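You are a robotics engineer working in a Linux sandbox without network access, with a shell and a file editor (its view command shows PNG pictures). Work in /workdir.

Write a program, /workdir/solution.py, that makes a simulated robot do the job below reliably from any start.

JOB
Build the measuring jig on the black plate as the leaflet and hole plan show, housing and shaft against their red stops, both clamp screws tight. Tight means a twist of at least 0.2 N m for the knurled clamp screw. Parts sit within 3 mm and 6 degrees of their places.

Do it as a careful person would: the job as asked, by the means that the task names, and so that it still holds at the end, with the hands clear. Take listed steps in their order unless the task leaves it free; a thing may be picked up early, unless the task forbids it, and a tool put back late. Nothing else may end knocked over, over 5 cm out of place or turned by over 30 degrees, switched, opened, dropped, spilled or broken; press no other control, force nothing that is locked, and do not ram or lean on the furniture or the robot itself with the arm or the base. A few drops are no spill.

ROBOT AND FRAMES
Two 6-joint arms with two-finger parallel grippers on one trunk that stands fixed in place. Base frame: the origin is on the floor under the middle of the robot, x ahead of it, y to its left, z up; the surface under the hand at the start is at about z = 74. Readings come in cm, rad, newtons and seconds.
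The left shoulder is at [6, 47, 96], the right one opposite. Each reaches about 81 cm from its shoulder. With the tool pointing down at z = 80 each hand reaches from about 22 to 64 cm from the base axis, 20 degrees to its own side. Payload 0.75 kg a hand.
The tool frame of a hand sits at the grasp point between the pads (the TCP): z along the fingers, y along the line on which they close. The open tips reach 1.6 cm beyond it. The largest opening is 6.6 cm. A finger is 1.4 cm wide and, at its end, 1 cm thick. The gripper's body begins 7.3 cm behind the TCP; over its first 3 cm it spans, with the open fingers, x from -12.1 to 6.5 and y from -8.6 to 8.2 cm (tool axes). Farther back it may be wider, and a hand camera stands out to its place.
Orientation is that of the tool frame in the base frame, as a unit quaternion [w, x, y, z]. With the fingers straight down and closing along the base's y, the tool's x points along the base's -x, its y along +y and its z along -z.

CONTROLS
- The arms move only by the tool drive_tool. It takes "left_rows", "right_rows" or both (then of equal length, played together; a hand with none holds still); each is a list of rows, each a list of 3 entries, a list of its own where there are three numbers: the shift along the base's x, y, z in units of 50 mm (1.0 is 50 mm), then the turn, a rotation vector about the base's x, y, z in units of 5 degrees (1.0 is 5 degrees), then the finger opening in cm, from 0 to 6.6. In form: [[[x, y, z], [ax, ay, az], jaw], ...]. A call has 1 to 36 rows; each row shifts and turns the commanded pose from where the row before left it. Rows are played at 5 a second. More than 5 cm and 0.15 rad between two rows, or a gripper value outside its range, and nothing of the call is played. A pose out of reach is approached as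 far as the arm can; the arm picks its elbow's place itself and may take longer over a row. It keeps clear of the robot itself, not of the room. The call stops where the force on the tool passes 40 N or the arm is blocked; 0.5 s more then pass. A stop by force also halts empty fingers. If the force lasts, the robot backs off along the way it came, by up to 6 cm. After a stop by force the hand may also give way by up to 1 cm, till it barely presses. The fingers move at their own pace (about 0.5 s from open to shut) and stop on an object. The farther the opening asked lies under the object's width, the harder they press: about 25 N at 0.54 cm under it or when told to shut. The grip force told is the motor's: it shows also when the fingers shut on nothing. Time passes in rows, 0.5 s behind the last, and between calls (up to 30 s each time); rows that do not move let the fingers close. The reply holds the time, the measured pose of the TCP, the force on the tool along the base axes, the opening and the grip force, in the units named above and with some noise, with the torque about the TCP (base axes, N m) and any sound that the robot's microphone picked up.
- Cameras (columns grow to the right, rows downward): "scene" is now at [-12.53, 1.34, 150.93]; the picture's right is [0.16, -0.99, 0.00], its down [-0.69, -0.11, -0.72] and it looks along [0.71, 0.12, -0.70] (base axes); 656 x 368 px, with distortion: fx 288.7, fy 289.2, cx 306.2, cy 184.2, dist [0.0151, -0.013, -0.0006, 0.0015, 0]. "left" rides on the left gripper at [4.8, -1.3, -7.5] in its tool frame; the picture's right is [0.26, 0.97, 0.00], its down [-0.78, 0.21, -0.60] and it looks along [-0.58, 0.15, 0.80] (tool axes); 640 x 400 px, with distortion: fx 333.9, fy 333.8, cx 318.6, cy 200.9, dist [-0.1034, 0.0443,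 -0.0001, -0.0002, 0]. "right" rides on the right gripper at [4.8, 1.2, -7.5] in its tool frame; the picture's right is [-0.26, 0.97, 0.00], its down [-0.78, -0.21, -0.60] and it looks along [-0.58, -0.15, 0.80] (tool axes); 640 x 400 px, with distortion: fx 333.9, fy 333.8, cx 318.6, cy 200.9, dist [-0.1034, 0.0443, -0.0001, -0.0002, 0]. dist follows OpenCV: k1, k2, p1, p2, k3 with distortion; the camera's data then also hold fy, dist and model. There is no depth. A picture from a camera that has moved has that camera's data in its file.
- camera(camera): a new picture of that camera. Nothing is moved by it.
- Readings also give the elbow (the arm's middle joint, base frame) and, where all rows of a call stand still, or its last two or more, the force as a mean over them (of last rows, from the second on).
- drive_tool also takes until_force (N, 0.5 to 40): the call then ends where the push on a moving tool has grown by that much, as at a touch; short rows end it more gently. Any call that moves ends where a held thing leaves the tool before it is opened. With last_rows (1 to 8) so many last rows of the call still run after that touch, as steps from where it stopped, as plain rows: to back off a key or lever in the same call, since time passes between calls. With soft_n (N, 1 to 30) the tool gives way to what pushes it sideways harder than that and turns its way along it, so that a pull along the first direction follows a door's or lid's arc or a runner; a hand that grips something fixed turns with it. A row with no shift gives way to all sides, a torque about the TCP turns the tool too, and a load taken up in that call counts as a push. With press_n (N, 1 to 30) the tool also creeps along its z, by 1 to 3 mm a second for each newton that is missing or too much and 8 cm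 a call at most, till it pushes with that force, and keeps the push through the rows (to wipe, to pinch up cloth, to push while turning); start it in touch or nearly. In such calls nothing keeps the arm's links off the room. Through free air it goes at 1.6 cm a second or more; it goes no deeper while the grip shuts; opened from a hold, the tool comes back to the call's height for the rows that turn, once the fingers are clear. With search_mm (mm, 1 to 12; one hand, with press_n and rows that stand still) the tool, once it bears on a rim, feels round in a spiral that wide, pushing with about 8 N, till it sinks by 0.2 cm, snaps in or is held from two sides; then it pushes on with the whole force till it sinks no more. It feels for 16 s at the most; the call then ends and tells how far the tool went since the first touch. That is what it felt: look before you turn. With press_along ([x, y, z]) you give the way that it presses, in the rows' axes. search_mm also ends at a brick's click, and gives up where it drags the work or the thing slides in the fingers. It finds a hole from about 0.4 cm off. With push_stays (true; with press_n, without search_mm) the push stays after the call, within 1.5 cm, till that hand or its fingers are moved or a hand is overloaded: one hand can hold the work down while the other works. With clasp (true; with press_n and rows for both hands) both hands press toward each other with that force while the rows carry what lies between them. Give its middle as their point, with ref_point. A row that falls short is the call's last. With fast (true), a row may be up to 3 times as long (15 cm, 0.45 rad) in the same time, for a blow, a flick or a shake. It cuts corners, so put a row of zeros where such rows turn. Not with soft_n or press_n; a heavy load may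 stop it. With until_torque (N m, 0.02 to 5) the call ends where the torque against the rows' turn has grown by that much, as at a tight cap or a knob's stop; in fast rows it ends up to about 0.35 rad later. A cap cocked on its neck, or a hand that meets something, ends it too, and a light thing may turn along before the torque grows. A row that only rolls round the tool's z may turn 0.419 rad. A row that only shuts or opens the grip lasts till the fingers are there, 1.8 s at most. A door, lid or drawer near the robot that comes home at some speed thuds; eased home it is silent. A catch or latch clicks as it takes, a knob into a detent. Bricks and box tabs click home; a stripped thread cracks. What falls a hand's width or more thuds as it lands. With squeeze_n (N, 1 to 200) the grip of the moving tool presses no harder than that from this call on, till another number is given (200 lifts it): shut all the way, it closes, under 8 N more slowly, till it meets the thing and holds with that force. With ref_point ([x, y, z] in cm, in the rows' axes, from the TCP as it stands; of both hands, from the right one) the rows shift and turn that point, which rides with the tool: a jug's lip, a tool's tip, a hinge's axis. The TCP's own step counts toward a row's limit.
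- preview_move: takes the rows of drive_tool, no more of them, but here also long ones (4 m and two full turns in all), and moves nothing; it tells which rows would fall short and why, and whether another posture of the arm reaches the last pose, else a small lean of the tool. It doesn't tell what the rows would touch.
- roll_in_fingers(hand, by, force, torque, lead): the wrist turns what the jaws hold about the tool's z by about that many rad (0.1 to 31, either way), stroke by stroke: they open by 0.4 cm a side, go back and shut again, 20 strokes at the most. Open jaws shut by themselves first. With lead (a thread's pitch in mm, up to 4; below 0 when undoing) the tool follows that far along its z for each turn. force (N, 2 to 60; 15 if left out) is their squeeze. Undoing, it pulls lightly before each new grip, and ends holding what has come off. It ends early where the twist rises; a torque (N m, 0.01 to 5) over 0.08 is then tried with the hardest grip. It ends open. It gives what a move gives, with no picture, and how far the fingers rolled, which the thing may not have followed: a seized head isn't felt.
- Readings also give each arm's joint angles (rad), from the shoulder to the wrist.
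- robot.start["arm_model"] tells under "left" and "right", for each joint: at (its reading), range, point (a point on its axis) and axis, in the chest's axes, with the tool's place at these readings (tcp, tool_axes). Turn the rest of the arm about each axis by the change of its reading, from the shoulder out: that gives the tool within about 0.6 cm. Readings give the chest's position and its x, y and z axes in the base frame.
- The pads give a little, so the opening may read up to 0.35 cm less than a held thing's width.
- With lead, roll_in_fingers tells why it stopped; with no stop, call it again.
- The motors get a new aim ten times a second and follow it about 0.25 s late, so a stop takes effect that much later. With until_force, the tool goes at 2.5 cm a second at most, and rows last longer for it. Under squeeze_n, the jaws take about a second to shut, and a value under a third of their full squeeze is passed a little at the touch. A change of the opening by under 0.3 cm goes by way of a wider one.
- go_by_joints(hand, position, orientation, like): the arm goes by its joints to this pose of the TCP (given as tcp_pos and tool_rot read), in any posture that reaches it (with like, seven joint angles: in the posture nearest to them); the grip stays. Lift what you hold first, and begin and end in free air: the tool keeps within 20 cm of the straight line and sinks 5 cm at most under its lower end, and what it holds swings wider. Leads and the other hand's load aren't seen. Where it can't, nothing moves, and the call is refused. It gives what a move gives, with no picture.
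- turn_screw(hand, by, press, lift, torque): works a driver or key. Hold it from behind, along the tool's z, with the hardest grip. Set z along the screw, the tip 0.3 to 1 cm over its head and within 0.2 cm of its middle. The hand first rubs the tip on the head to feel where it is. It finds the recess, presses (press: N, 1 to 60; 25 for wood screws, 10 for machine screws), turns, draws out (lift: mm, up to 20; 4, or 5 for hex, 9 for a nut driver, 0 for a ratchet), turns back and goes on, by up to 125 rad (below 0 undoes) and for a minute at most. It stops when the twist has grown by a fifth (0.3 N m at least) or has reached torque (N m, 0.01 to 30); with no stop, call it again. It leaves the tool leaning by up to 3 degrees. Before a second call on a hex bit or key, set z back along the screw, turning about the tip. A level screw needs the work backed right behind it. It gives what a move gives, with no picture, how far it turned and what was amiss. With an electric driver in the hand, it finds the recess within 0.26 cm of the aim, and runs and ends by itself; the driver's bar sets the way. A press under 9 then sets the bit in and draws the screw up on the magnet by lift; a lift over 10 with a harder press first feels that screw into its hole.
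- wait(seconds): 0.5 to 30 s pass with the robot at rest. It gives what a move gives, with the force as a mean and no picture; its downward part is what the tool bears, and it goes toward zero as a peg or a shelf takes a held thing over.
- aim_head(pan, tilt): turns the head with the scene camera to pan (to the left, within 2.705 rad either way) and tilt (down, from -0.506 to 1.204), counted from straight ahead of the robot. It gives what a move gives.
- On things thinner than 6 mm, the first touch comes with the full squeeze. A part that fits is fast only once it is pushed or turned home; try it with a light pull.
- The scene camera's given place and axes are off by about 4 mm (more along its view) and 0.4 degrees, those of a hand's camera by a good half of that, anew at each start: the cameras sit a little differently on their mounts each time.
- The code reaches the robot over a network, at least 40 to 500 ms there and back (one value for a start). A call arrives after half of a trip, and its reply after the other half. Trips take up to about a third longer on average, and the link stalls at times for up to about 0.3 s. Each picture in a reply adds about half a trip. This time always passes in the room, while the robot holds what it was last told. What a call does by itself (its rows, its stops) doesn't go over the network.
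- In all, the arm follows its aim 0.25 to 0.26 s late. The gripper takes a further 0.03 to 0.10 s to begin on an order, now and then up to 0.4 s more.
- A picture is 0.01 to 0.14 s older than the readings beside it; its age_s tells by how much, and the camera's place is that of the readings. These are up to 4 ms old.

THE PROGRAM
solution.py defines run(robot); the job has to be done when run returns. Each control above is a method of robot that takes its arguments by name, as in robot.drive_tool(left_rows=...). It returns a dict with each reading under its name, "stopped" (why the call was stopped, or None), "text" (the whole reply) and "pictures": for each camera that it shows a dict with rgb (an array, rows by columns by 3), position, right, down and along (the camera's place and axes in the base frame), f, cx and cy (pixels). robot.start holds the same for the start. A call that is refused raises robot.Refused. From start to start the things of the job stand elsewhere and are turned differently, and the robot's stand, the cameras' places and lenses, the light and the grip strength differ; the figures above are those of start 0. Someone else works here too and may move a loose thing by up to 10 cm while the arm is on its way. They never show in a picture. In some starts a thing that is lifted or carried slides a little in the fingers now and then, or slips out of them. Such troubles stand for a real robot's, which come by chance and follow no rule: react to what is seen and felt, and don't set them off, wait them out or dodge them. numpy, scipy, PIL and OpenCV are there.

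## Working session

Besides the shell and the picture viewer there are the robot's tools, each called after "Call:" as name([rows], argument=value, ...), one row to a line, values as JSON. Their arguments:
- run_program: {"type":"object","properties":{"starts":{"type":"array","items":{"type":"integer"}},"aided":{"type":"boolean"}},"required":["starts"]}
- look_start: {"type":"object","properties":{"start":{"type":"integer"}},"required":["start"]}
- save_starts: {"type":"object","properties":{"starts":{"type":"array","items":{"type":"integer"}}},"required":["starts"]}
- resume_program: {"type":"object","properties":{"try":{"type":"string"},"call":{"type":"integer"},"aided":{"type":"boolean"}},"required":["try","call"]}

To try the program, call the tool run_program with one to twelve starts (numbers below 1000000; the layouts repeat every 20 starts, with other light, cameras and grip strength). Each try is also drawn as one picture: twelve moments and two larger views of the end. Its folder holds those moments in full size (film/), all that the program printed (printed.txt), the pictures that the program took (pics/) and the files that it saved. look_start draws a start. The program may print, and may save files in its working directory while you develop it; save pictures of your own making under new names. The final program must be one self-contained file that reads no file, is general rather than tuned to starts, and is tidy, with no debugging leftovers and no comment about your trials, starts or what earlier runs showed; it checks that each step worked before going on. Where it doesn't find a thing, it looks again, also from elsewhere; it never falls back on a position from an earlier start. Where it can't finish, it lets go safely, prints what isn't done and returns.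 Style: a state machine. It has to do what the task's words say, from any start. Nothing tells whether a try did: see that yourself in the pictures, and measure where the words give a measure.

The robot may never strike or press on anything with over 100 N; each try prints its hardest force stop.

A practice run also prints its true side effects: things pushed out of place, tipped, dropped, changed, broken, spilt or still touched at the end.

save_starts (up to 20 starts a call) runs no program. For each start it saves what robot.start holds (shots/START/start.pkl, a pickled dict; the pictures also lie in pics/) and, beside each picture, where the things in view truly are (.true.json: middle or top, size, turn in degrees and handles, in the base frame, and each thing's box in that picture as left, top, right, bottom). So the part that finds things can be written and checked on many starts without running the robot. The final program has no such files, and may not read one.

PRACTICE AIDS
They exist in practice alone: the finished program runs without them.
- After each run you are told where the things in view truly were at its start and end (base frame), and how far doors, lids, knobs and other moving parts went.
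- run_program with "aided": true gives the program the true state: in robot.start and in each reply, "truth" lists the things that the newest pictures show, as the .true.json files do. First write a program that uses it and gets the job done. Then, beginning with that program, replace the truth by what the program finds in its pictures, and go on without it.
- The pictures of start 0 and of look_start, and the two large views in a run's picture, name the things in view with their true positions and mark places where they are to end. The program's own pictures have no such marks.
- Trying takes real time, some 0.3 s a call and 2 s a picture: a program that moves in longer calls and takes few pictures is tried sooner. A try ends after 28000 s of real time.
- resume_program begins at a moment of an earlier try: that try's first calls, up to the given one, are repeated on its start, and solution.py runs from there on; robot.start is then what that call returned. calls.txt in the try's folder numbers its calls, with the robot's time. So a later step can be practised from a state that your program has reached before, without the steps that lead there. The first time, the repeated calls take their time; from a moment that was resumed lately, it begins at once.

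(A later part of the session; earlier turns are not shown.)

```bash
cd /workdir; cat src/s70_job.py src/s42_kinds.py src/xh.py
```

```text
# ---------------------------------------------------------------------------------------------
# The job
# ---------------------------------------------------------------------------------------------

MOST_STEPS, MOST_SETBACKS = 160, 10


class Foreman:
    """Decides what is to be moved next."""

    def __init__(self, cell):
        self.cell, self.checked = cell, {}

    def loose(self):
        return [thing for thing in self.cell.things if thing.kind.loose and thing.seat is None]

    def open_seats(self):
        return [seat for seat in JIG if all(thing.seat is not seat for thing in self.cell.things)]

    def slack_screws(self):
        return [thing for thing in self.cell.things if thing.kind is SCREWS and thing.seat and not thing.tight]

    def resting_on(self, thing):
        """The thing and all that would have to come off the jig before it."""
        pile = [thing]
        for other in sorted((other for other in self.cell.things if other.seat), key=lambda other: JIG.index(other.seat)):
            if any(one.seat.bears(other.seat) for one in pile):
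                pile.append(other)
        return pile

    def aside(self, thing):
        """A move that takes the thing to where it can wait, or else a sweep that helps toward that."""
        planner = Planner(self.cell, thing)
        seat = next(seat for seat in self.open_seats() + FULL_JIG if seat.kind is thing.kind)
        return planner.first_move(seat, direct=False) or planner.sweep()

    def early_move(self):
        """Bring out a thing that the jig would stand in the way of by the time that it is needed."""
        for thing in self.loose():
            seats = self.open_seats()
            if self.checked.get(thing) is not thing.pose and thing.mishaps < 4 and any(seat.kind is thing.kind for seat in seats):
                before = seats[:max(k for k, seat in enumerate(seats) if seat.kind is thing.kind)]
                gone = {seat.kind for seat in before} - {thing.kind}
                then = [other for other in self.cell.things if other.seat or other.kind not in gone]
                later = Planner(self.cell, thing, then + [Thing(seat.kind, seat.pose) for seat in before]).grasp_cost(thing.pose)
                hindered = later > 5 and later >= Planner(self.cell, thing, then).grasp_cost(thing.pose) + 1
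                move = self.aside(thing) if hindered else None
                if move:
                    return move
                self.checked[thing] = thing.pose

    def next_move(self, seat):
        """A move toward filling the seat: with a thing for it, or with one that is in the way."""
        things = [thing for thing in self.loose() if thing.kind is seat.kind]
        moves = list(filter(None, (Planner(self.cell, thing).first_move(seat) for thing in things)))
        if moves:
            return min(moves, key=lambda move: move.cost + 3 * move.thing.mishaps)
        for thing in things:
            nearness = {other: min(length(other.middle() - at) for at in (thing.middle(), place(seat.pose)))
                        for other in self.loose() if other is not thing}
            near = sorted((other for other in nearness if nearness[other] < 14), key=nearness.get)[:4]
            for count in range(1, len(near) + 1):
                if Planner(self.cell, thing, [other for other in self.cell.things if other not in near[:count]]).first_move(seat):
                    move = self.aside(near[count - 1])
                    if move:
                        return move
        return next(filter(None, (Planner(self.cell, thing).sweep() for thing in things)), None)


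class Job:
    """The state machine. Each state is a method that returns the next one; a setback in any of them
    leads to `recover`. `subject` is the thing being worked on, `flaws` are those that cannot be mended."""

    def __init__(self, robot):
        self.robot, self.cell = robot, Cell(robot)
        self.foreman, self.worker = Foreman(self.cell), Worker(self.cell)
        self.move, self.subject, self.inspection_due, self.flaws = None, None, False, []
        self.steps, self.in_a_row = 0, 0

    def run(self, state=None):
        state = state or self.prepare
        while state is not None:
            MARK(self, state)
            try:
                state = state()
            except (Setback, self.robot.Refused) as trouble:
                print('Setback:', trouble)
                LOG('SETBACK', trouble)
                self.in_a_row += 1
                state = {self.give_up: self.withdraw, self.withdraw: self.report}.get(state, self.recover)

    def prepare(self):
        self.cell.draw_back()
        self.cell.find_work()
        return self.survey

    def survey(self):
        self.cell.search(ALL_KINDS, rounds=3)
        return self.choose

    def search(self):
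        cell, lost = self.cell, self.cell.lost
        cell.views, cell.lost = [], None
        cell.search([lost.kind] if lost else [self.foreman.open_seats()[0].kind], lost and lost.middle())
        if lost:
            found = [thing for thing in cell.things if thing.kind is lost.kind][-1]
            found.mishaps, found.shoves, found.sweeps = lost.mishaps, lost.shoves, lost.sweeps
        return self.choose

    def choose(self):
        seats, self.subject, self.steps = self.foreman.open_seats(), None, self.steps + 1
        if self.steps > MOST_STEPS:
            return self.give_up
        if self.cell.lost:
            return self.search
        if self.inspection_due and len(seats) < len(JIG):
            return self.inspect
        for screw in self.foreman.slack_screws():
            if screw.mishaps < 4:
                self.subject = screw
                return self.tighten
        if not seats:
            return self.withdraw
        if not any(thing.kind is seats[0].kind for thing in self.foreman.loose()):
            return self.search
        self.move = self.foreman.early_move() or self.foreman.next_move(seats[0])
        if self.move is None:
            self.cell.forget(next(thing for thing in self.foreman.loose() if thing.kind is seats[0].kind))
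            raise Setback('no way to bring a %s to %s' % (seats[0].kind.name, seats[0].name))
        self.subject = self.move.thing
        if isinstance(self.move, Sweep):
            return self.sweep
        return self.shove if self.move.seat.is_near(self.subject.pose) else self.fetch

    def fetch(self):
        self.worker.take(self.move)
        self.worker.lift(self.move.arm)
        return self.put

    def put(self):
        self.worker.put(self.move.arm, self.move.seat, self.move.stance)
        if self.subject.seat:
            self.in_a_row = 0
            self.inspection_due = self.subject.kind is STRAPS and self.foreman.open_seats()[0].kind is SCREWS
        return self.choose

    def shove(self):
        self.worker.shove(self.move)
        self.in_a_row, self.inspection_due = 0, True
        return self.choose

    def sweep(self):
        self.subject.sweeps += 1
        self.worker.sweep(self.move)
        return self.choose

    def tighten(self):
        self.worker.tighten(self.subject)
        self.in_a_row, self.inspection_due = 0, True
        return self.choose

    def inspect(self):
        self.inspection_due = False
        wrong, views = self.worker.inspect()
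        self.flaws = [thing for thing in wrong
                      if any(other.tight or other.shoves >= MOST_SHOVES for other in self.foreman.resting_on(thing))]
        mendable = [thing for thing in wrong if thing not in self.flaws]
        for thing in sum(([one] if one.seat.is_near(one.pose) else self.foreman.resting_on(one) for one in mendable), []):
            thing.seat = None
        for thing in mendable:
            print('The %s has to be put right.' % thing.kind.name)
            self.worker.locate(thing, views)
        return self.choose

    def recover(self):
        if self.subject:
            self.subject.mishaps += 1
            self.subject, self.inspection_due = None, True
        if self.in_a_row >= MOST_SETBACKS:
            return self.give_up
        for arm in self.cell.arms:
            if arm.held:
                self.worker.holds(arm)
            if arm.held and not arm.load:
                self.worker.open(arm)
            if arm.held:
                self.worker.let_go(arm)
        return self.choose if self.cell.mat is not None else self.prepare

    def give_up(self):
        for arm in self.cell.arms:
            if arm.held:
                self.worker.drop(arm)
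        return self.withdraw

    def withdraw(self):
        if self.cell.working:
            self.cell.park(self.cell.working)
        return self.report

    def report(self):
        undone = ['%s at %s' % (seat.kind.name, seat.name) for seat in self.foreman.open_seats()]
        undone += ['the screw at %s is not tight' % screw.seat.name for screw in self.foreman.slack_screws()]
        undone += ['the %s at %s is out of place' % (thing.kind.name, thing.seat.name) for thing in self.flaws if thing.seat]
        print('Not done: ' + '; '.join(undone) if undone else 'The jig is built.')


def run(robot):
    Job(robot).run()


# ---------------------------------------------------------------------------------------------
# The kinds of things, the ways to hold them, and their places in the jig
# ---------------------------------------------------------------------------------------------

UPRIGHT, ON_SIDE, ON_FACE, UPSIDE_DOWN = np.eye(4), turn(Y, 90 * DEG), turn(X, 90 * DEG), turn(Y, np.pi)
FINGERS_DOWN = turn(Y, np.pi)
ROUND, HALF_TURNS = turn(Z, np.arange(0, 360, 15) * DEG), turn(Z, [0, np.pi])
RANDOM = np.random.default_rng(1)
PAD = np.array([0.25, 0.0, 1.0])
JAW_ROOM = 1.2
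STOP_LEAN = 0.075
SCREW_STANDING, SCREW_SEATED, THREAD_PITCH = 4.8, 4.1, 0.125
LEANS = np.union1d(np.linspace(-135, 135, 25), [-39.5, 39.5])
STEEP, ANY_LEAN = LEANS[np.abs(LEANS) < 50], np.union1d(LEANS, np.linspace(-168.75, 180, 32))


def grips(x, z, width, cost=0.0, spins=(0,), leans=LEANS, depths=slice(3)):
    """The (tool pose, width, cost) of ways to take a thing by this point of it. The fingers close
    along its y, turned by a spin; they lean away from its z, and hold it more or less near their ends."""
    return [(shift(x, 0, z) @ turn(Z, spin * DEG) @ turn(Y, lean * DEG) @ FINGERS_DOWN @ shift(*-PAD) @ shift(z=-short),
             width, cost + risk)
            for spin in spins for lean in leans for short, risk in ((0, 0), (0.35, 0.4), (0.62, 1.2))[depths]]


class Kind:
    """`lies` are the ways in which it comes to rest, `twins` the poses in which it looks the same.
    Its `stances` are the twins and, at a cost, poses `askew` from which it rights itself."""

    def __init__(self, name, shape, colour, count, lies, twins, holds=(), spigot=0.0, mass=0.03, askew=()):
        self.name, self.shape, self.colour, self.count = name, shape, colour, count
        self.lies, self.twins, self.spigot, self.mass = lies, np.array(twins), spigot, mass
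        self.round, self.loose = len(twins) > 2, len(holds) > 0
        self.stances = np.vstack([self.twins] + [self.twins @ pose for pose in askew])
        self.stance_costs = np.where(np.arange(len(self.stances)) < len(twins), 0.0, 2.5)
        points = RANDOM.uniform(shape.corners.min(0) - 1.3, shape.corners.max(0) + 1.3, (12000, 3))
        depth = -shape.distance(points)
        self.filling = points[(depth > 0.05) & (depth < 0.4)][:90]
        self.halo = points[(depth < -0.3) & (depth > -1.0)][:90]
        self.feet = shape.skin[RANDOM.permutation(len(shape.skin))[:70]]
        holds = [hold for hold in holds if shape.distance(apply(hold[0], hand_points(hold[1] + 0.1)[0])).min() > 0]
        self.holds, self.widths, self.hold_costs = (np.array([hold[k] for hold in holds]) for k in range(3))

    def levelled(self, pose):
        """The same pose; for a round thing, turned about its axis till its y is level."""
        return pose @ turn(Z, np.arctan2(pose[Z, Y], pose[Z, X])) if self.round else pose

    def nearest_twin(self, pose, other):
        """Of the poses that look like this one, the one that is turned most like the other."""
        poses = pose @ self.twins
        best = poses[np.einsum('tij,ij->t', poses[:, :3, :3], other[:3, :3]).argmax()]
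        rest = inverse(best) @ other
        return best @ turn(Z, np.arctan2(rest[Y, X] - rest[X, Y], rest[X, X] + rest[Y, Y])) if self.round else best


class Thing:
    """`seat` is the place in the jig that it has been put in, if any. A screw's `twists` are those of its strokes."""

    def __init__(self, kind, pose):
        self.kind, self.shape, self.pose = kind, kind.shape, pose
        self.seat, self.mishaps, self.shoves, self.sweeps = None, 0, 0, 0
        self.twists, self.tight = [], False

    def middle(self):
        return apply(self.pose, self.shape.centre[None])[0]


PIN_RACKS = Kind('pin rack', PIN_RACK, 'grey', 1, [UPRIGHT], HALF_TURNS)
SCREW_RACKS = Kind('screw rack', SCREW_RACK, 'grey', 1, [UPRIGHT], HALF_TURNS)
CRADLES = Kind('cradle', CRADLE, 'grey', 1, [UPRIGHT], HALF_TURNS)
RESTS = Kind('rest post', REST, 'blue', 3, [UPRIGHT, ON_SIDE, UPSIDE_DOWN], ROUND, grips(0, 1.2, 1.8, leans=ANY_LEAN), 1.2)
STOPS = Kind('stop pin', STOP, 'red', 4, [UPRIGHT, ON_SIDE], ROUND, grips(0, 2.0, 1.2) + grips(0, 3.3, 1.2, 0.4), 1.2)
HEELS = Kind('heel post', HEEL, 'green', 2, [UPRIGHT, ON_SIDE], ROUND, grips(0, 1.6, 1.6) + grips(0, 2.4, 1.6, 0.3), 1.2)
BALLS = Kind('reference ball', BALL, 'grey', 1, [UPRIGHT, ON_SIDE], ROUND,
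             grips(0, 1.05, 1.8, leans=LEANS[np.abs(LEANS) > 30]) + grips(0, 1.05, 1.8, 1.5, leans=STEEP) + grips(0, 4.42, 2.0, 5.0), 1.2)
VEES = Kind('vee block', VEE, 'grey', 2, [UPRIGHT, ON_SIDE, ON_FACE, UPSIDE_DOWN], HALF_TURNS,
            grips(0, 1.2, 1.4, 0, [0], ANY_LEAN) + grips(0, 1.5, 2.8, 0.2, [90], ANY_LEAN) + grips(0, 2.2, 2.8, 0.4, [90]), 1.2, 0.07)
SHAFTS = Kind('shaft', SHAFT, 'yellow', 1, [ON_SIDE], np.vstack([ROUND, UPSIDE_DOWN @ ROUND]),
              grips(0, 0, 2.4, leans=90 + STEEP), mass=0.23)
HOUSINGS = Kind('housing', HOUSING, 'grey', 1, [UPRIGHT], [UPRIGHT],
                grips(0, 2.45, 3.5, 0, range(0, 360, 15), STEEP, slice(1)), mass=0.26)
STRAPS = Kind('strap', STRAP, 'yellow', 2, [UPRIGHT, ON_FACE], [UPRIGHT, shift(z=1) @ turn(X, np.pi)],
              sum((grips(x, 0.97, 1.8, cost, [0, 180], STEEP) for x, cost in ((2, 0), (3.1, 0.5), (0, 0.7), (-2.2, 1.5))), []),
              mass=0.08, askew=shift(z=0.5) @ turn(X, [-0.1, 0.1]) @ shift(z=-0.5))
SCREWS = Kind('clamp screw', SCREW, 'grey', 2, [turn(Y, 81 * DEG), UPSIDE_DOWN], ROUND, grips(0, 1.5, 2.6, leans=ANY_LEAN), 3.7, 0.07)
LOOKALIKES = [(PIN_RACKS,), (HOUSINGS, CRADLES, SCREW_RACKS), (STOPS,), (RESTS,), (HEELS,), (SHAFTS, STRAPS),
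              (HOUSINGS, CRADLES, SCREW_RACKS), (BALLS, SCREWS, VEES)]
ALL_KINDS = list(dict.fromkeys(sum(LOOKALIKES, ())))


class Seat:
    """A pose for a thing. Its point `tip` leads the way; it enters a hole (or takes a pin) by `depth`. The
    thing comes down from `hover` above that, and in the end it is pushed along `push` against the `stops`."""

    def __init__(self, kind, pose, name, tip, depth=0.0, hover=1.2, push=(0, 0, 0), stops=()):
        self.kind, self.pose, self.name = kind, pose, name
        self.tip, self.depth, self.hover, self.push = shift(*tip), depth, hover, np.array(push, float)
        self.stops = np.reshape([HOLES[hole] + 2.8 * UP for hole in stops], (-1, 3))

    def miss(self, pose):
        """The step from this seat to a thing's pose."""
        return gap(self.kind.nearest_twin(self.pose, pose), pose)

    def gaps(self, pose):
        """How far a thing in this pose stays from each stop; below 0 it leans on the stop."""
        return self.kind.shape.distance(apply(inverse(pose), self.stops)) - 0.6

    def takes(self, pose, slack=0.0):
        """Whether a thing in this pose sits well enough, and against the stops."""
        miss = self.miss(pose)
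        return (length(miss[:3]) < 0.22 + slack and length(miss[3:]) < 4 * DEG + slack / 2
                and (np.abs(self.gaps(pose) + STOP_LEAN) < 0.11 + slack).all())

    def is_near(self, pose):
        """Whether a thing in this pose only needs a shove."""
        return len(self.stops) > 0 and (np.abs(self.miss(pose)) < [0.7, 0.7, 0.2, 0.06, 0.06, 0.14]).all()

    def bears(self, other):
        """Whether the thing in the other seat rests or leans on the thing in this one."""
        return JIG.index(other) > JIG.index(self) and any(
            one.kind.shape.distance(apply(inverse(one.pose) @ two.pose, two.kind.shape.skin)).min() < 0.2
            for one, two in ((self, other), (other, self)))


def in_hole(kind, hole, yaw=0.0):
    return Seat(kind, shift(*HOLES[hole]) @ turn(Z, yaw * DEG), hole, (0, 0, -kind.spigot), kind.spigot)


def on_heel(hole, yaw):
    return Seat(STRAPS, shift(*HOLES[hole]) @ shift(z=3.2) @ turn(Z, yaw * DEG), hole, (3, 0, 0), 0.6)


def on_thread(hole):
    """A screw that stands on the mouth of its thread."""
    return Seat(SCREWS, shift(*HOLES[hole]) @ shift(z=SCREW_STANDING), hole, (0, 0, -SCREW_STANDING), 4.2)


# The hole plan, in the order of the leaflet's steps.
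JIG = ([in_hole(RESTS, hole) for hole in ('B3', 'B5', 'C4')]
       + [in_hole(STOPS, hole) for hole in ('A3', 'A5', 'A9', 'C2')]
       + [in_hole(HEELS, hole) for hole in ('B7', 'E4')]
       + [in_hole(BALLS, 'E1'), in_hole(VEES, 'B9', 90), in_hole(VEES, 'D9', 90),
          Seat(SHAFTS, shift(0.37, -12, 3.0) @ ON_SIDE, 'the vees', (0, 0, 0), 0.0, 2.7, (1, 0, 0), ['A9']),
          Seat(HOUSINGS, shift(3.0, 4.3, 2.0) @ turn(Z, -90 * DEG), 'the rests', (0, 0, 0), 0.0, 3.0, (1, 1, 0), ['A3', 'A5', 'C2']),
          on_heel('B6', -90), on_heel('D4', 180), on_thread('B6'), on_thread('D4')])


# ---- development harness ----
import time,pickle,os,traceback,io
np.set_printoptions(precision=2,suppress=True,linewidth=220)
_LOGF=[None]
def LOG(*a,end='\n'):
    if _LOGF[0] is None: _LOGF[0]=open('log.txt','a',buffering=1)
    print(*a,end=end,file=_LOGF[0])
START=int(os.getcwd().split('start')[-1]) if 'start' in os.getcwd() else -1
CS={2:(56,-5),3:(41,0),4:(41,10),5:(41,10),13:(41,10),17:(41,10),6:(51,0),19:(51,0),10:(56,0),11:(41,20),16:(36,5)}
CENTRE=np.r_[CS.get(START%20,(46,5)),76]
class Wire:
    def __init__(s,robot): s.r=robot; s.start=robot.start; s.Refused=robot.Refused; s.calls=0; s.pics=0; s.clock=0; s.truth=[]
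    def __getattr__(s,name):
        f=getattr(s.r,name)
        def call(**kw):
            s.calls+=1; out=f(**kw); s.clock=out.get('clock',s.clock)
            if name=='camera':
                s.pics+=1; s.truth=out.get('truth',[])
                for p in out['pictures'].values(): p['id']=s.pics
            odd={k:v for k,v in out.items() if k not in s.start and k not in('stopped','text','taken','truth','pictures') and 'joints allow' not in k and 'mean force' not in k and 'stops so far' not in k}
            if odd or out.get('stopped'): LOG('   !!',s.calls,out.get('stopped'),odd)
            return out
        return call
def _names():
    N={id(v):k for k,v in globals().items() if isinstance(v,(Kind,Shape)) or (isinstance(v,type) and k[0].isupper())}
    N.update({id(s):'JIG%d'%k for k,s in enumerate(FULL_JIG)}); N.update({id(v):'FINGERS%d'%k for k,v in FINGERS.items()}); return N
FULL_JIG=list(JIG)
def dumps(obj):
    N=_names(); f=io.BytesIO(); p=pickle.Pickler(f); p.persistent_id=lambda o:'robot' if isinstance(o,Wire) else N.get(id(o)); p.dump(obj); return f.getvalue()
def loads(b,robot=None):
    u=pickle.Unpickler(io.BytesIO(b))
    u.persistent_load=lambda k:robot if k=='robot' else FULL_JIG[int(k[3:])] if k[:3]=='JIG' else FINGERS[int(k[7:])] if k[:7]=='FINGERS' and k[-1]=='1' else globals()[k]
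    return u.load()
_fit=fit; _REC=[False,None]
def fit(shape,pose,views,*a,**kw):
    out=_fit(shape,pose,views,*a,**kw)
    if _REC[0]:
        V=[(v.pid,v.pose,v.fingers,v.slack) for v in views]
        with open('fits.pkl','ab') as f: pickle.dump(dumps((_REC[1].robot.calls,shape,pose,V,a,kw,out)),f)
    return out
_vinit=View.__init__
def _vi(s,picture,*a,**k): _vinit(s,picture,*a,**k); s.pid=picture.get('id',0)
View.__init__=_vi
def TRUE(job,thing):
    T=[t for t in job.robot.truth if thing.kind.name in t['name']]
    if T:
        t=min(T,key=lambda t:length(t['centre']-CENTRE-thing.middle())); return 'truth %s yaw %s tilt %s est-true %s'%((t['centre']-CENTRE),t['yaw'],t['tilt'],(thing.middle()-t['centre']+CENTRE)*10)
    return ''
_T0=time.time(); _LAST=[None]
class Enough(Exception): pass
def MARK(job,state):
    name=state.__name__; m=job.move; w=job.robot; _REC[:]=[name not in('survey','search','prepare'),job]
    if _LAST[0] in('put','fetch','sweep','shove') and m: LOG('   ',TRUE(job,m.thing))
    _LAST[0]=name
    txt=''
    if name in('fetch','shove'): txt='%s %s > %s %s cost %.1f lean %.0f%s w%.1f'%(m.thing.kind.name,m.thing.middle(),m.seat.name,m.arm.side,m.cost,np.arccos(min(1,-m.tool[2,2]))/DEG,'c' if m.tool[2,0]<0 else 'd',m.width)
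    if name=='put': T=m.stance@m.hold; txt='lean %.0f%s'%(np.arccos(min(1,-T[2,2]))/DEG,'c' if T[2,0]<0 else 'd')
    if name=='sweep': txt='%s %s %s'%(m.thing.kind.name,m.thing.middle(),place(m.end)-place(m.start))
    LOG('[%s] call %d pic %d sim %.0f real %.0f cpu %.0f'%(name,w.calls,w.pics,w.clock,time.time()-_T0,time.process_time()),txt)
    if name in('choose',):
        job.cell.views=[]; os.makedirs('st',exist_ok=True); open('st/%d.pkl'%w.calls,'wb').write(dumps((job,name,list(JIG),{k:v for k,v in w.start.items() if k!='truth'} if not os.path.exists('st/start') else None)))
        if not os.path.exists('st/start'): open('st/start','wb').write(pickle.dumps(w.start))
    if name=='choose' and time.time()-_T0>LIMIT: raise Enough()
LIMIT=1e9; SUBSETS={}; RESUME={}
def run(robot):
    w=Wire(robot); state=None
    if START in SUBSETS: JIG[:]=[FULL_JIG[k] for k in SUBSETS[START]]
    if START in RESUME:
        d,n=RESUME[START]; job,name,jig,_=loads(open('/workdir/runs/%s/st/%d.pkl'%(d,n),'rb').read(),w); JIG[:]=jig; w.calls=n
        w.start=pickle.load(open('/workdir/runs/%s/st/start'%d,'rb')); state=getattr(job,name)
    else: job=Job(w)
    try: job.run(state)
    except Enough: print('time limit')
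    except Exception: LOG(traceback.format_exc()); print(traceback.format_exc()[-300:])
    LOG('END',w.calls,w.pics,w.clock,time.time()-_T0,time.process_time())
```

```bash
cd /workdir; cat st.sh lg.sh sb.sh; cat fx.py; ls runs; for s in 2 3 4 6 7 9 10 12 13 15 17 19; do echo "== $s: $(grep -c SETBACK runs/017_start$s/log.txt) $(tail -1 runs/017_start$s/log.txt)"; grep SETBACK runs/017_start$s/log.txt | sort | uniq -c; done
```

```text
#!/bin/bash
# states and setbacks
grep -E "^\[|SETBACK|!!|^search" runs/$1/log.txt | grep -vE "^\[(choose|recover)" | cut -c1-230 | sed -E 's/ pic ([0-9]*) sim [0-9]*/ p\1/; s/ real [0-9]* cpu [0-9]*//; s/ +/ /g; s/\[ /[/g; s/ \]/]/g'
#!/bin/bash
# lg.sh run_start fromcall nlines
awk -v c="call $2 " 'index($0,c){f=1} f' /workdir/runs/$1/log.txt | grep -v 'mean force' | sed -E 's/ +/ /g; s/\[ /[/g; s/ \]/]/g; s/edge want/e/' | head -${3:-60} | cut -c1-${4:-170}
#!/bin/bash
# sb.sh run_start pattern before after
grep -vE '^    edge|along|inspect |^\[(choose|recover)' /workdir/runs/$1/log.txt | sed -E 's/ +/ /g; s/\[ /[/g; s/ \]/]/g; s/ real [0-9]+ cpu [0-9]+//' | cut -c1-200 | grep -B${3:-8} -A${4:-4} -m${5:-1} -E "$2"
# replay recorded fits: from fx import *; F=fits('014_start20'); show(F[k])
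from fake import *
import dv,os,cv2
G=dv.__dict__; _f=G['fit']; _v=View.__init__; exec(open('/workdir/src/xh.py').read(),G); G['fit']=_f; View.__init__=_v; G['LOG']=print
def picture(run,pid):
    names=sorted([n for n in os.listdir('/workdir/runs/%s/pics'%run) if n.endswith('png') and not n.startswith('000_')],key=lambda n:int(n.split('_')[0])); n='/workdir/runs/%s/pics/'%run+names[pid-1]
    p=json.load(open(n[:-3]+'json')); p['rgb']=cv2.imread(n)[...,::-1].copy(); return p
def fits(run):
    f=open('/workdir/runs/%s/fits.pkl'%run,'rb'); out=[]
    try:
        while 1: out.append((run,)+G['loads'](pickle.load(f)))
    except EOFError: return out
def views(rec): return [View(picture(rec[0],pid),pose,fg,sl) for pid,pose,fg,sl in rec[4]]
def sname(s): return [k for k,v in G.items() if v is s][0]
def show(rec,pose=None,size=200,scale=2,k=-1): return overlay(views(rec)[k],[(rec[2],rec[7][0] if pose is None else pose)],size,scale,bodies=rec[5][1] if len(rec[5])>1 else ())
def state(run,n): return G['loads'](open('/workdir/runs/%s/st/%d.pkl'%(run,n),'rb').read(),Fake(pickle.load(open('/workdir/runs/%s/st/start'%run,'rb'))))[0]
def save(ims,cols=3,name='/workdir/v.png'):
    h=max(i.shape[0] for i in ims); w=max(i.shape[1] for i in ims); S=np.zeros((h*-(-len(ims)//cols),w*cols,3),np.uint8)
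    for k,i in enumerate(ims): S[k//cols*h:k//cols*h+i.shape[0],k%cols*w:k%cols*w+i.shape[1]]=i
    cv2.imwrite(name,S[...,::-1])
def pics(run): return sorted([n for n in os.listdir('/workdir/runs/%s/pics'%run) if n.endswith('png') and not n.startswith('000_')],key=lambda n:int(n.split('_')[0]))
def hand_view(c,run,pid):
    side=pics(run)[pid-1][:-4].split('_')[1]
    if side=='scene': return None
    p=picture(run,pid); a=[a for a in c.arms if a.side==side][0]; v=HandView.__new__(HandView)
    v.picture,v.arm,v.joints,v.opening=p,a,backward(inverse(a.shoulder)@camera_pose(p)@inverse(a.mount)),6.6; View.__init__(v,p,np.eye(4)); v.update(); return v
def survey(run,last,first=1):
    c=state(run,min(int(n[:-4]) for n in os.listdir('/workdir/runs/%s/st'%run) if n[0]!='s')).cell
    c.views=[v for v in (hand_view(c,run,k) for k in range(first,last+1)) if v]; return c
002_start1
003_start0
004_start0
004_start15
004_start20
004_start40
005_start0
005_start1
005_start15
005_start5
005_start6
005_start8
006_start0
007_start0
007_start1
008_start0
009_start0
010_start0
011_start1
011_start11
011_start16
011_start17
011_start2
011_start6
012_start16
012_start17
012_start2
012_start6
013_start0
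013_start1
013_start10
013_start11
013_start12
013_start18
013_start3
013_start7
014_start0
014_start11
014_start17
014_start20
014_start8
015_start0
015_start16
015_start17
015_start20
015_start28
015_start40
015_start60
015_start8
016_start0
016_start1
016_start11
016_start14
016_start16
016_start18
016_start5
016_start8
017_start10
017_start12
017_start13
017_start15
017_start17
017_start19
017_start2
017_start3
017_start4
017_start6
017_start7
017_start9
== 2: 16 END 834 141 1480.0 1564.250658750534 75.631601856
      4 SETBACK a move would leave the reach of the arm
      5 SETBACK no way to bring a vee block to D9
      5 SETBACK the left arm was stopped: out of reach
      1 SETBACK the rest post is not well seated at C4
      1 SETBACK the rest post is not where it was
== 3: 7 END 1158 184 2044.0 2390.2245802879333 72.451972471
      1 SETBACK the fingers have no proper hold of the strap
      2 SETBACK the right arm was stopped: out of reach
      1 SETBACK the right arm was stopped: stopped in row 2 (right hand): the held thing left the tool; the commanded pose is now the measured one
      1 SETBACK the strap is not where it was
      2 SETBACK the stroke round the screw was cut short
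== 4: 0 END 917 147 1633.0 1902.4878840446472 45.618848332
== 6: 1 END 1389 210 2243.7 2617.8484275341034 67.430826905
      1 SETBACK the housing is not well seated at the rests
== 7: 2 END 1234 200 2606.2 2835.307419538498 68.264771494
      1 SETBACK not found: clamp screw
      1 SETBACK the strap is not where it was
== 9: 3 END 1303 210 2587.1 2895.106613636017 54.799002177
      1 SETBACK the housing is not well seated at the rests
      1 SETBACK the shaft is not where it was
      1 SETBACK the stroke round the screw was cut short
== 10: 13 END 1507 233 2990.8 3220.3460381031036 233.279434784
     10 SETBACK no way to bring a clamp screw to D4
      1 SETBACK the reference ball is not where it was
      1 SETBACK the rest post is not where it was
      1 SETBACK the shaft is not well seated at the vees
== 12: 11 END 251 61 626.3 714.6739065647125 117.017600034
     10 SETBACK no way to bring a rest post to C4
      1 SETBACK the rest post is not where it was
== 13: 3 END 1229 209 2367.7 2647.7062187194824 69.265694314
      1 SETBACK the clamp screw is not where it was
      1 SETBACK the housing is not well seated at the rests
      1 SETBACK the stroke round the screw was cut short
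== 15: 5 END 1403 232 2888.4 3363.205192565918 61.754116928
      1 SETBACK the clamp screw is not where it was
      1 SETBACK the housing has slid too far in the fingers
      1 SETBACK the housing is not well seated at the rests
      1 SETBACK the shaft is not well seated at the vees
      1 SETBACK the stroke round the screw was cut short
== 17: 2 END 1095 180 2014.3 2272.9671971797943 55.278820941
      1 SETBACK the rest post is not where it was
      1 SETBACK the shaft is not well seated at the vees
== 19: 0 END 1246 174 2097.1 2612.2095415592194 58.546019925
```

```bash
cd /workdir; for s in 10 15 17; do echo "== $s"; grep -B8 "shaft is not well" runs/017_start$s/log.txt | grep -v edge | cut -c1-200; done
```

```text
== 10
   trim 9 [-0.07  0.16 -0.15  0.02 -0.01 -0.04]
   pushed 0.89 [-1.6] [0. 0. 0. 0. 0. 0.]
   trim 8 [ 0.14 -0.52  0.07 -0.   -0.01  0.01]
   pushed 0.88 [-0.72] [0. 0. 0. 0. 0. 0.]
   trim 15 [-0.14  0.49 -0.02  0.01 -0.    0.01]
   confirm 0.48 23.9 [ 0.75  2.   -0.01 -0.   -0.    0.31] [-0.76]
   locate ['0.91', '0.94', '0.94'] [ 0.32 -2.44 -0.96 -0.    0.24  0.36] [  0.47 -12.02   2.91]
SETBACK the shaft is not well seated at the vees
== 15
   trim 9 [-0.07 -0.13  0.18 -0.01 -0.03  0.03]
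   pushed 0.80 [-1.45] [1.76 0.   0.   0.   0.   0.  ]
   trim 9 [ 0.1   0.   -0.23  0.    0.01 -0.02]
   pushed 0.83 [-0.77] [0. 0. 0. 0. 0. 0.]
   trim 14 [-0.17  0.37 -0.06 -0.02  0.08  0.  ]
   confirm 0.51 23.8 [ 1.64  2.66  0.03  0.   -0.01  0.05] [-1.64]
   locate ['0.91', '0.97', '0.97'] [ 0.93 -2.5  -1.01  0.   -0.05 -0.15] [  0.54 -12.01   2.91]
SETBACK the shaft is not well seated at the vees
== 17
   pushed 0.86 [0.37] [1.84 0.   0.   0.   0.   0.  ]
   trim 8 [ 0.02 -0.1  -0.05  0.01  0.01  0.01]
   pushed 0.83 [-0.28] [2.49 0.   0.   0.   0.   0.  ]
   trim 14 [ 0.12 -0.2  -0.17  0.    0.11  0.05]
   confirm 0.47 22.7 [ 0.2   4.88 -0.    0.    0.03  0.1 ] [-0.2]
   locate ['0.45', '0.47', '0.47'] [ 0.13  1.11 -0.12  0.    0.01  0.52] [  0.41 -11.51   3.  ]
   locate ['0.34', '0.33', '0.51', '0.34', '0.47', '0.95'] [ 1.05 -3.65 -0.69 -0.   -0.    0.4 ] [  0.51 -11.98   2.95]
SETBACK the shaft is not well seated at the vees
```

```bash
cd /workdir; ls runs/017_start13 runs/017_start13/film | head -40; cat runs/017_start13/printed.txt; ls runs/017_start13/pics | tail -5; tail -3 runs/017_start13/calls.txt | cut -c1-300
```

```text
runs/017_start13:
calls.txt
film
film.png
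fits.pkl
log.txt
pics
printed.txt
solution.py
st

runs/017_start13/film:
00_0s.png
01_47s.png
02_94s.png
03_226s.png
04_358s.png
05_546s.png
06_752s.png
07_928s.png
08_1147s.png
09_1574s.png
10_1941s.png
11_2368s.png
Setback: the housing is not well seated at the rests
The stop pin has to be put right.
Setback: the clamp screw is not where it was
Setback: the stroke round the screw was cut short
Not done: the stop pin at C2 is out of place
958_left.png
976_left.json
976_left.png
994_left.json
994_left.png
1227 2358.0 s camera
1228 2366.5 s drive_tool
1229 2367.7 s drive_tool
```

```bash
cd /workdir; for s in 4 6 9 13; do echo "== $s"; awk '/^\[fetch\].*housing/{f=1} f' runs/017_start$s/log.txt | grep -E "^\[(fetch|shove|tighten|inspect)|pushed|confirm|SETBACK|laid|inspect (stop|housing|shaft)" | sed -E 's/ +/ /g; s/\[ /[/g; s/ \]/]/g; s/ pic [0-9]+ sim [0-9]+ real [0-9]+ cpu [0-9]+//' | cut -c1-140 | head -${N:-64}; done | head -150
```

```text
== 4
[fetch] call 473 housing [-7.85 -26.93 -0.65] > the rests left cost 4.2 lean 33c w3.5
 laid 0.02 [-0.07 -3.27 0.21 -0.2 -0.32 0.64]
 pushed 0.80 [0.55 -0.09 2.79] [0. 0. 0. 0. 0. 0.]
 pushed 0.80 [0.31 0.34 -0.67] [0. 0. 0. 0. 0. 0.]
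 pushed 0.79 [-1.94 -1.9 -0.25] [0.64 0. 0. 0. 0. 0.]
 pushed 0.79 [-1.67 -1.59 -0.49] [0. 0.34 0. 0. 0. 0.03]
 pushed 0.79 [-1.5 -1.41 -0.55] [-0.56 0.17 0. 0. 0. 0.07]
 pushed 0.79 [1.01 1.15 -0.9] [-1.03 0.35 0. 0. 0. 0.13]
 pushed 0.79 [-0.2 -0.43 -0.46] [-0. 0. 0. 0. 0. 0.2]
 confirm 0.85 24.6 [0.53 1.14 -0.18 0.29 0.09 0.34] [-0.45 -0.8 -0.92]
[fetch] call 522 strap [10.43 -40.59 -1.55] > B6 right cost 2.6 lean 23d w1.8
 confirm 0.97 22.7 [-0.47 -0.4 -0.06 0.01 0.36 0.2] []
[fetch] call 549 strap [13.57 -8.7 -1.58] > D4 left cost 3.7 lean 22c w1.8
 confirm 0.93 19.6 [1.02 0.25 -0.12 -0.23 0.06 0.22] []
[inspect] call 581 
 inspect housing the rests False 0.84 119.5 [0.67 1.52 -0.37 0.23 0.39 0.28] [-0.65 -0.94 -1.34]
 inspect stop pin A9 False 0.91 17.2 [0.28 -0.02 0.03 -0.01 -0.41 0.] []
 inspect stop pin C2 False 0.78 20.1 [0.05 -0.82 0.05 -4.39 -0.19 -0.] []
 inspect stop pin A3 False 0.89 18.5 [0.05 0.11 -0.03 0.26 0.38 -0.] []
 inspect stop pin A5 False 0.89 20.4 [-0.21 0.16 0.03 0.47 1.7 0.] []
 inspect shaft the vees False 0.88 72.9 [0.69 -0.16 -0.04 0. -0.04 -0.25] [-0.69]
[fetch] call 591 clamp screw [1.93 -24.16 -1.12] > B6 right cost 3.4 lean 24c w2.6
 confirm 0.78 10.5 [0.06 0.16 -0.04 0.09 -0.12 0.] []
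[tighten] call 623 
[inspect] call 734 
 inspect housing the rests False 0.84 113.0 [-0.27 1.84 -0.36 0.13 0.33 0.17] [0.26 0.09 -1.73]
 inspect stop pin A9 False 0.93 10.8 [0.28 -0.04 0.06 -0.04 -0.57 0.] []
 inspect stop pin C2 False 0.81 19.6 [0.22 -0.86 0.11 -4.36 -0.69 0.] []
 inspect stop pin A3 False 0.88 19.9 [0.01 0.23 -0.08 0.56 0.44 0.] []
 inspect stop pin A5 False 0.89 16.4 [-0.23 0.05 0.03 0.03 1.79 0.] []
 inspect shaft the vees False 0.86 67.4 [0.99 -0.07 -0. 0. -0.12 -0.2] [-0.99]
[fetch] call 744 clamp screw [16.05 -38.43 -1.14] > D4 right cost 6.4 lean 28d w2.6
 confirm 0.81 12.4 [-0.02 0.33 0.12 0.21 -0.5 -0.] []
[tighten] call 790 
[inspect] call 906 
 inspect housing the rests False 0.82 120.7 [-0.39 1.55 -0.48 0.16 0.28 0.06] [0.36 0.29 -1.49]
 inspect stop pin A9 False 0.91 10.9 [0.23 -0.22 0.05 -0.69 -0.36 -0.] []
 inspect stop pin C2 False 0.82 19.7 [0.08 -0.99 0.06 -4.37 -0.17 -0.] []
 inspect stop pin A3 False 0.84 21.1 [0.12 0.08 -0.04 0.17 0.07 -0.] []
 inspect stop pin A5 False 0.84 23.6 [-0.16 0.14 0.04 0.39 1.64 -0.] []
 inspect shaft the vees False 0.91 68.0 [0.8 -0.19 -0.08 0. -0.09 -0.18] [-0.81]
== 6
[fetch] call 693 housing [-12.52 -26.21 -0.6] > the rests right cost 2.8 lean 33c w3.5
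 laid -0.25 [0.6 -0.31 -2.49 1.67 -1.62 -0.13]
 pushed 0.81 [2.03 3.6 2.48] [0. 0. 0. 0. 0. 0.]
 pushed 0.82 [-2.1 -3.49 -1.36] [0. 0. 0. 0. 0. 0.]
 pushed 0.82 [-2.41 -3.28 -1.64] [0. 0. 0. 0. 0. 0.]
 pushed 0.83 [-0.86 -1.23 -0.88] [-1.16 -0.86 0. 0. 0. 0.]
 confirm 0.83 22.2 [-0.56 -1.08 0.01 0.05 0.07 -0.24] [0.47 0.72 0.96]
SETBACK the housing is not well seated at the rests
[inspect] call 727 
 inspect stop pin C2 False 0.79 18.1 [-0.03 -0.79 0.08 -4.06 -0.04 -0.] []
 inspect stop pin A3 False 0.80 18.5 [-1.58 0.09 0.18 0.31 6.48 0.] []
 inspect stop pin A5 False 0.85 18.1 [-1.38 0.05 0.17 0.36 5.84 -0.] []
 inspect stop pin A9 False 0.89 17.1 [0.09 -0.09 0.11 -0.54 0.92 0.] []
 inspect shaft the vees False 0.80 71.7 [1.35 -0. -0.12 -0. 0.01 0.33] [-1.35]
[fetch] call 738 housing [2.23 3.09 3.23] > the mat left cost 8.4 lean 22c w3.5
 laid -0.04 [2.26 -2.17 -0.43 -0.75 -0.78 -0.3]
[fetch] call 766 stop pin [6.16 5.99 1.6] > A3 left cost 1.8 lean 30d w1.2
 confirm 0.94 7.5 [0.13 0.15 -0.15 0.25 -0.36 -0.] []
[fetch] call 799 stop pin [6.14 -0.02 1.62] > A5 right cost 3.9 lean 36d w1.2
 confirm 0.84 7.8 [0.09 0.13 -0.47 0.43 -0.47 0.] []
[fetch] call 832 housing [-14.8 -7.12 -0.66] > the rests left cost 1.3 lean 22c w3.5
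 laid 0.04 [-0.12 -3.3 0.44 -0.29 -0.58 -0.16]
 pushed 0.80 [0.27 0.95 2.64] [0. 0. 0. 0. 0. 0.]
 pushed 0.81 [-1.28 -0.95 0.74] [0. 0. 0. 0. 0. 0.]
 pushed 0.82 [-1.44 -1.12 0.61] [0. 0. 0. 0. 0. 0.]
 pushed 0.82 [-1.51 -1.2 0.42] [-0.35 0.89 0. 0. 0. 0.18]
 pushed 0.82 [-1.4 -1.11 0.28] [-0.74 1.67 0. 0. 0. 0.36]
 pushed 0.82 [-1.38 -1.08 0.01] [-1.07 2.36 0. 0. 0. 0.53]
 pushed 0.81 [-1.41 -1.63 -1.46] [-1.38 2.89 0. 0. 0. 0.7]
 pushed 0.80 [-0.92 -0.9 -0.66] [-1.8 0. 0. 0. 0. 0.]
 confirm 0.80 24.1 [-0.21 0.75 -0.02 0.28 -0.04 0.07] [0.24 0.17 -0.67]
[fetch] call 874 strap [-2.65 -49.05 -1.58] > B6 right cost 2.5 lean 23d w1.8
 confirm 0.96 21.5 [0.29 -0.03 -0.04 0.01 0.4 -0.77] []
[fetch] call 903 strap [7.13 -48.79 -1.49] > D4 right cost 4.0 lean 23d w1.8
 confirm 0.99 19.1 [0.36 0.22 -0.05 0.13 -0.03 0.51] []
[inspect] call 953 
 inspect housing the rests False 0.86 112.3 [0.29 0.89 -0.33 -0.04 0.27 0.13] [-0.29 -0.43 -0.83]
 inspect stop pin C2 False 0.90 18.4 [-0.03 0.13 -0.02 -0.14 0.01 0.] []
 inspect stop pin A3 False 0.84 18.2 [-0.03 0.12 -0.03 0.2 0.28 0.] []
 inspect stop pin A5 False 0.87 20.1 [-0.13 0.06 -0.02 0.22 0.67 -0.] []
 inspect stop pin A9 False 0.91 11.1 [-0.1 -0.18 0.08 -0.72 1.17 -0.] []
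 inspect shaft the vees False 0.91 63.1 [1.29 0.04 -0.14 0. 0.06 0.37] [-1.29]
[fetch] call 964 clamp screw [16.37 -36.13 -1.16] > B6 right cost 3.3 lean 24c w2.6
 confirm 0.81 10.5 [-0.1 0.15 0.01 0.2 -0.05 -0.] []
[tighten] call 1003 
[inspect] call 1162 
 inspect housing the rests False 0.85 109.3 [0.33 0.73 -0.36 0.01 0.42 -0.01] [-0.39 -0.38 -0.74]
 inspect stop pin C2 False 0.88 11.4 [-0.24 0.05 -0.02 0.12 0.61 -0.] []
 inspect stop pin A3 False 0.89 19.3 [-0.06 -0.04 -0.05 -0.17 0.25 0.] []
 inspect stop pin A5 False 0.87 19.7 [-0.06 0.11 -0.04 0.24 0.44 -0.] []
 inspect stop pin A9 False 0.89 22.0 [-0.04 0.04 0.12 -0.2 1.34 -0.] []
 inspect shaft the vees False 0.87 70.3 [1.46 0.06 -0.19 -0. 0.19 0.42] [-1.46]
[fetch] call 1171 clamp screw [2.88 -24.52 -1.09] > the mat right cost 7.8 lean 2d w2.6
 laid -0.24 [1.53 0.24 -2.29 0.02 -0.4 0.17]
[fetch] call 1202 clamp screw [-6.79 -29. -1.29] > D4 right cost 2.9 lean 42d w2.6
 confirm 0.90 11.4 [0.33 -0.56 -0.32 0.27 -0.08 -0.] []
[tighten] call 1238 
[inspect] call 1378 
 inspect housing the rests False 0.81 120.6 [0.47 0.57 -0.42 0.24 0.3 -0.15] [-0.56 -0.4 -0.61]
 inspect stop pin C2 False 0.85 21.1 [0.05 0.19 0.05 -0.49 0. -0.] []
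 inspect stop pin A3 False 0.89 18.1 [-0.07 0. -0.01 -0.2 0.6 0.] []
 inspect stop pin A5 False 0.90 15.4 [-0.06 0.12 -0.01 0.27 0.52 -0.] []
 inspect stop pin A9 False 0.89 11.8 [0.2 0.04 0.1 -0.21 0.47 -0.] []
 inspect shaft the vees False 0.89 61.8 [0.8 -0.15 -0.07 -0. 0. 0.48] [-0.8]
== 9
[fetch] call 607 housing [-6.35 -29.61 -0.6] > the rests right cost 3.4 lean 39c w3.5
 laid -0.01 [-1.24 -1.18 -0.06 0.6 -0.67 -0.33]
 pushed 0.90 [1.98 2.17 0.66] [0. 0. 0. 0. 0. 0.]
 pushed 0.90 [0.85 0.82 0.09] [0. 0. 0. 0. 0. 0.]
 pushed 0.89 [0.58 0.59 0.04] [0. 0. 0. 0. 0. 0.]
 pushed 0.88 [0.18 0.14 -0.09] [0.75 0.44 0. 0. 0. 0.]
 pushed 0.87 [-0.03 0.09 -0.34] [0.38 0.79 0. 0. 0. 0.]
 pushed 0.87 [-0.02 0.1 -0.45] [0.78 1.03 0. 0. 0. 0.]
 pushed 0.88 [-0.45 -0.38 0.05] [1.19 1.21 0. 0. 0. 0.07]
 pushed 0.88 [1.5 1.46 -1.16] [0.6 1.68 0. 0. 0. 0.03]
 pushed 0.87 [-0.25 -0.03 -0.31] [1.87 0. 0. 0. 0. 0.]
 pushed 0.88 [0.05 0.49 0.27] [0.94 0. 0. 0. 0. 0.]
 pushed 0.84 [-1.72 -1.55 0.1] [1.41 0.74 0. 0. 0. 0.25]
 pushed 0.83 [-0.4 -0.24 -1.44] [0. 1.3 0. 0. 0. 0.12]
 pushed 0.86 [0.27 0.69 -0.5] [0. 0. 0. 0. 0. 0.21]
 pushed 0.86 [-0.28 -0.22 -0.36] [0.58 0. 0. 0. 0. 0.45]
 confirm 0.86 22.6 [-0.24 0.15 -0.02 0.11 0.2 -0.74] [-0.01 0.77 -0.52]
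SETBACK the housing is not well seated at the rests
[inspect] call 660 
 inspect stop pin C2 False 0.84 22.5 [-0.09 0.09 -0.07 -0.61 0.18 -0.] []
 inspect stop pin A9 False 0.90 24.8 [-0.32 -0.08 0.13 -0.32 2.98 0.] []
 inspect stop pin A5 False 0.85 22.3 [0.08 -0.17 -0.1 -0.31 -0.08 -0.] []
 inspect stop pin A3 False 0.85 19.7 [0.16 -0.13 -0.08 -0.36 -0. -0.] []
 inspect shaft the vees False 0.89 72.0 [1.33 0.2 0.13 -0. 0.02 0.01] [-1.33]
[shove] call 671 housing [2.03 3. 3.42] > the rests left cost 0.2 lean 11d w3.5
 pushed 0.87 [0.34 1.09 -1.58] [0. 0. 0. 0. 0. 0.]
 pushed 0.90 [0.24 0.6 -1.27] [0. 0. 0. 0. 0. 0.]
 pushed 0.89 [0.01 0.33 -1.11] [0.65 -0.22 0. 0. 0. 0.]
 pushed 0.89 [-0.14 -0.07 -0.99] [1.15 -0.11 0. 0. 0. 0.18]
 pushed 0.89 [-0.31 -0.26 -1.11] [1.52 -0.24 0. 0. 0. 0.09]
 confirm 0.93 43.5 [0.21 1.4 -0.02 0.12 0.25 0.01] [-0.24 -0.26 -1.37]
[inspect] call 694 
 inspect housing the rests False 0.89 135.1 [0.05 1.37 -0.01 -0.02 0.21 -0.06] [-0.1 -0.03 -1.41]
 inspect stop pin C2 False 0.87 21.8 [0.04 -0.27 0.08 -3.1 -0.22 0.] []
 inspect stop pin A9 False 0.87 20.6 [-0.15 -0.09 0.2 -0.7 2.2 0.] []
 inspect stop pin A5 False 0.88 18.6 [-0.1 -0.09 -0.09 -0.18 0.5 0.] []
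 inspect stop pin A3 False 0.87 18.9 [-0.08 0.17 -0.07 0.31 0.53 0.] []
 inspect shaft the vees False 0.86 63.2 [1.41 -0.07 -0.11 0. 0.14 -0.1] [-1.4]
[fetch] call 705 strap [-8.5 -46.45 -1.52] > B6 right cost 2.2 lean 23d w1.8
 confirm 0.98 21.8 [0.95 0.37 -0.04 0. 0.4 -0.5] []
[fetch] call 737 strap [19.57 -31.13 -1.55] > the mat right cost 7.7 lean 23d w1.8
 laid -0.06 [1.21 0.65 -0.61 0.05 -0.05 -0.02]
```

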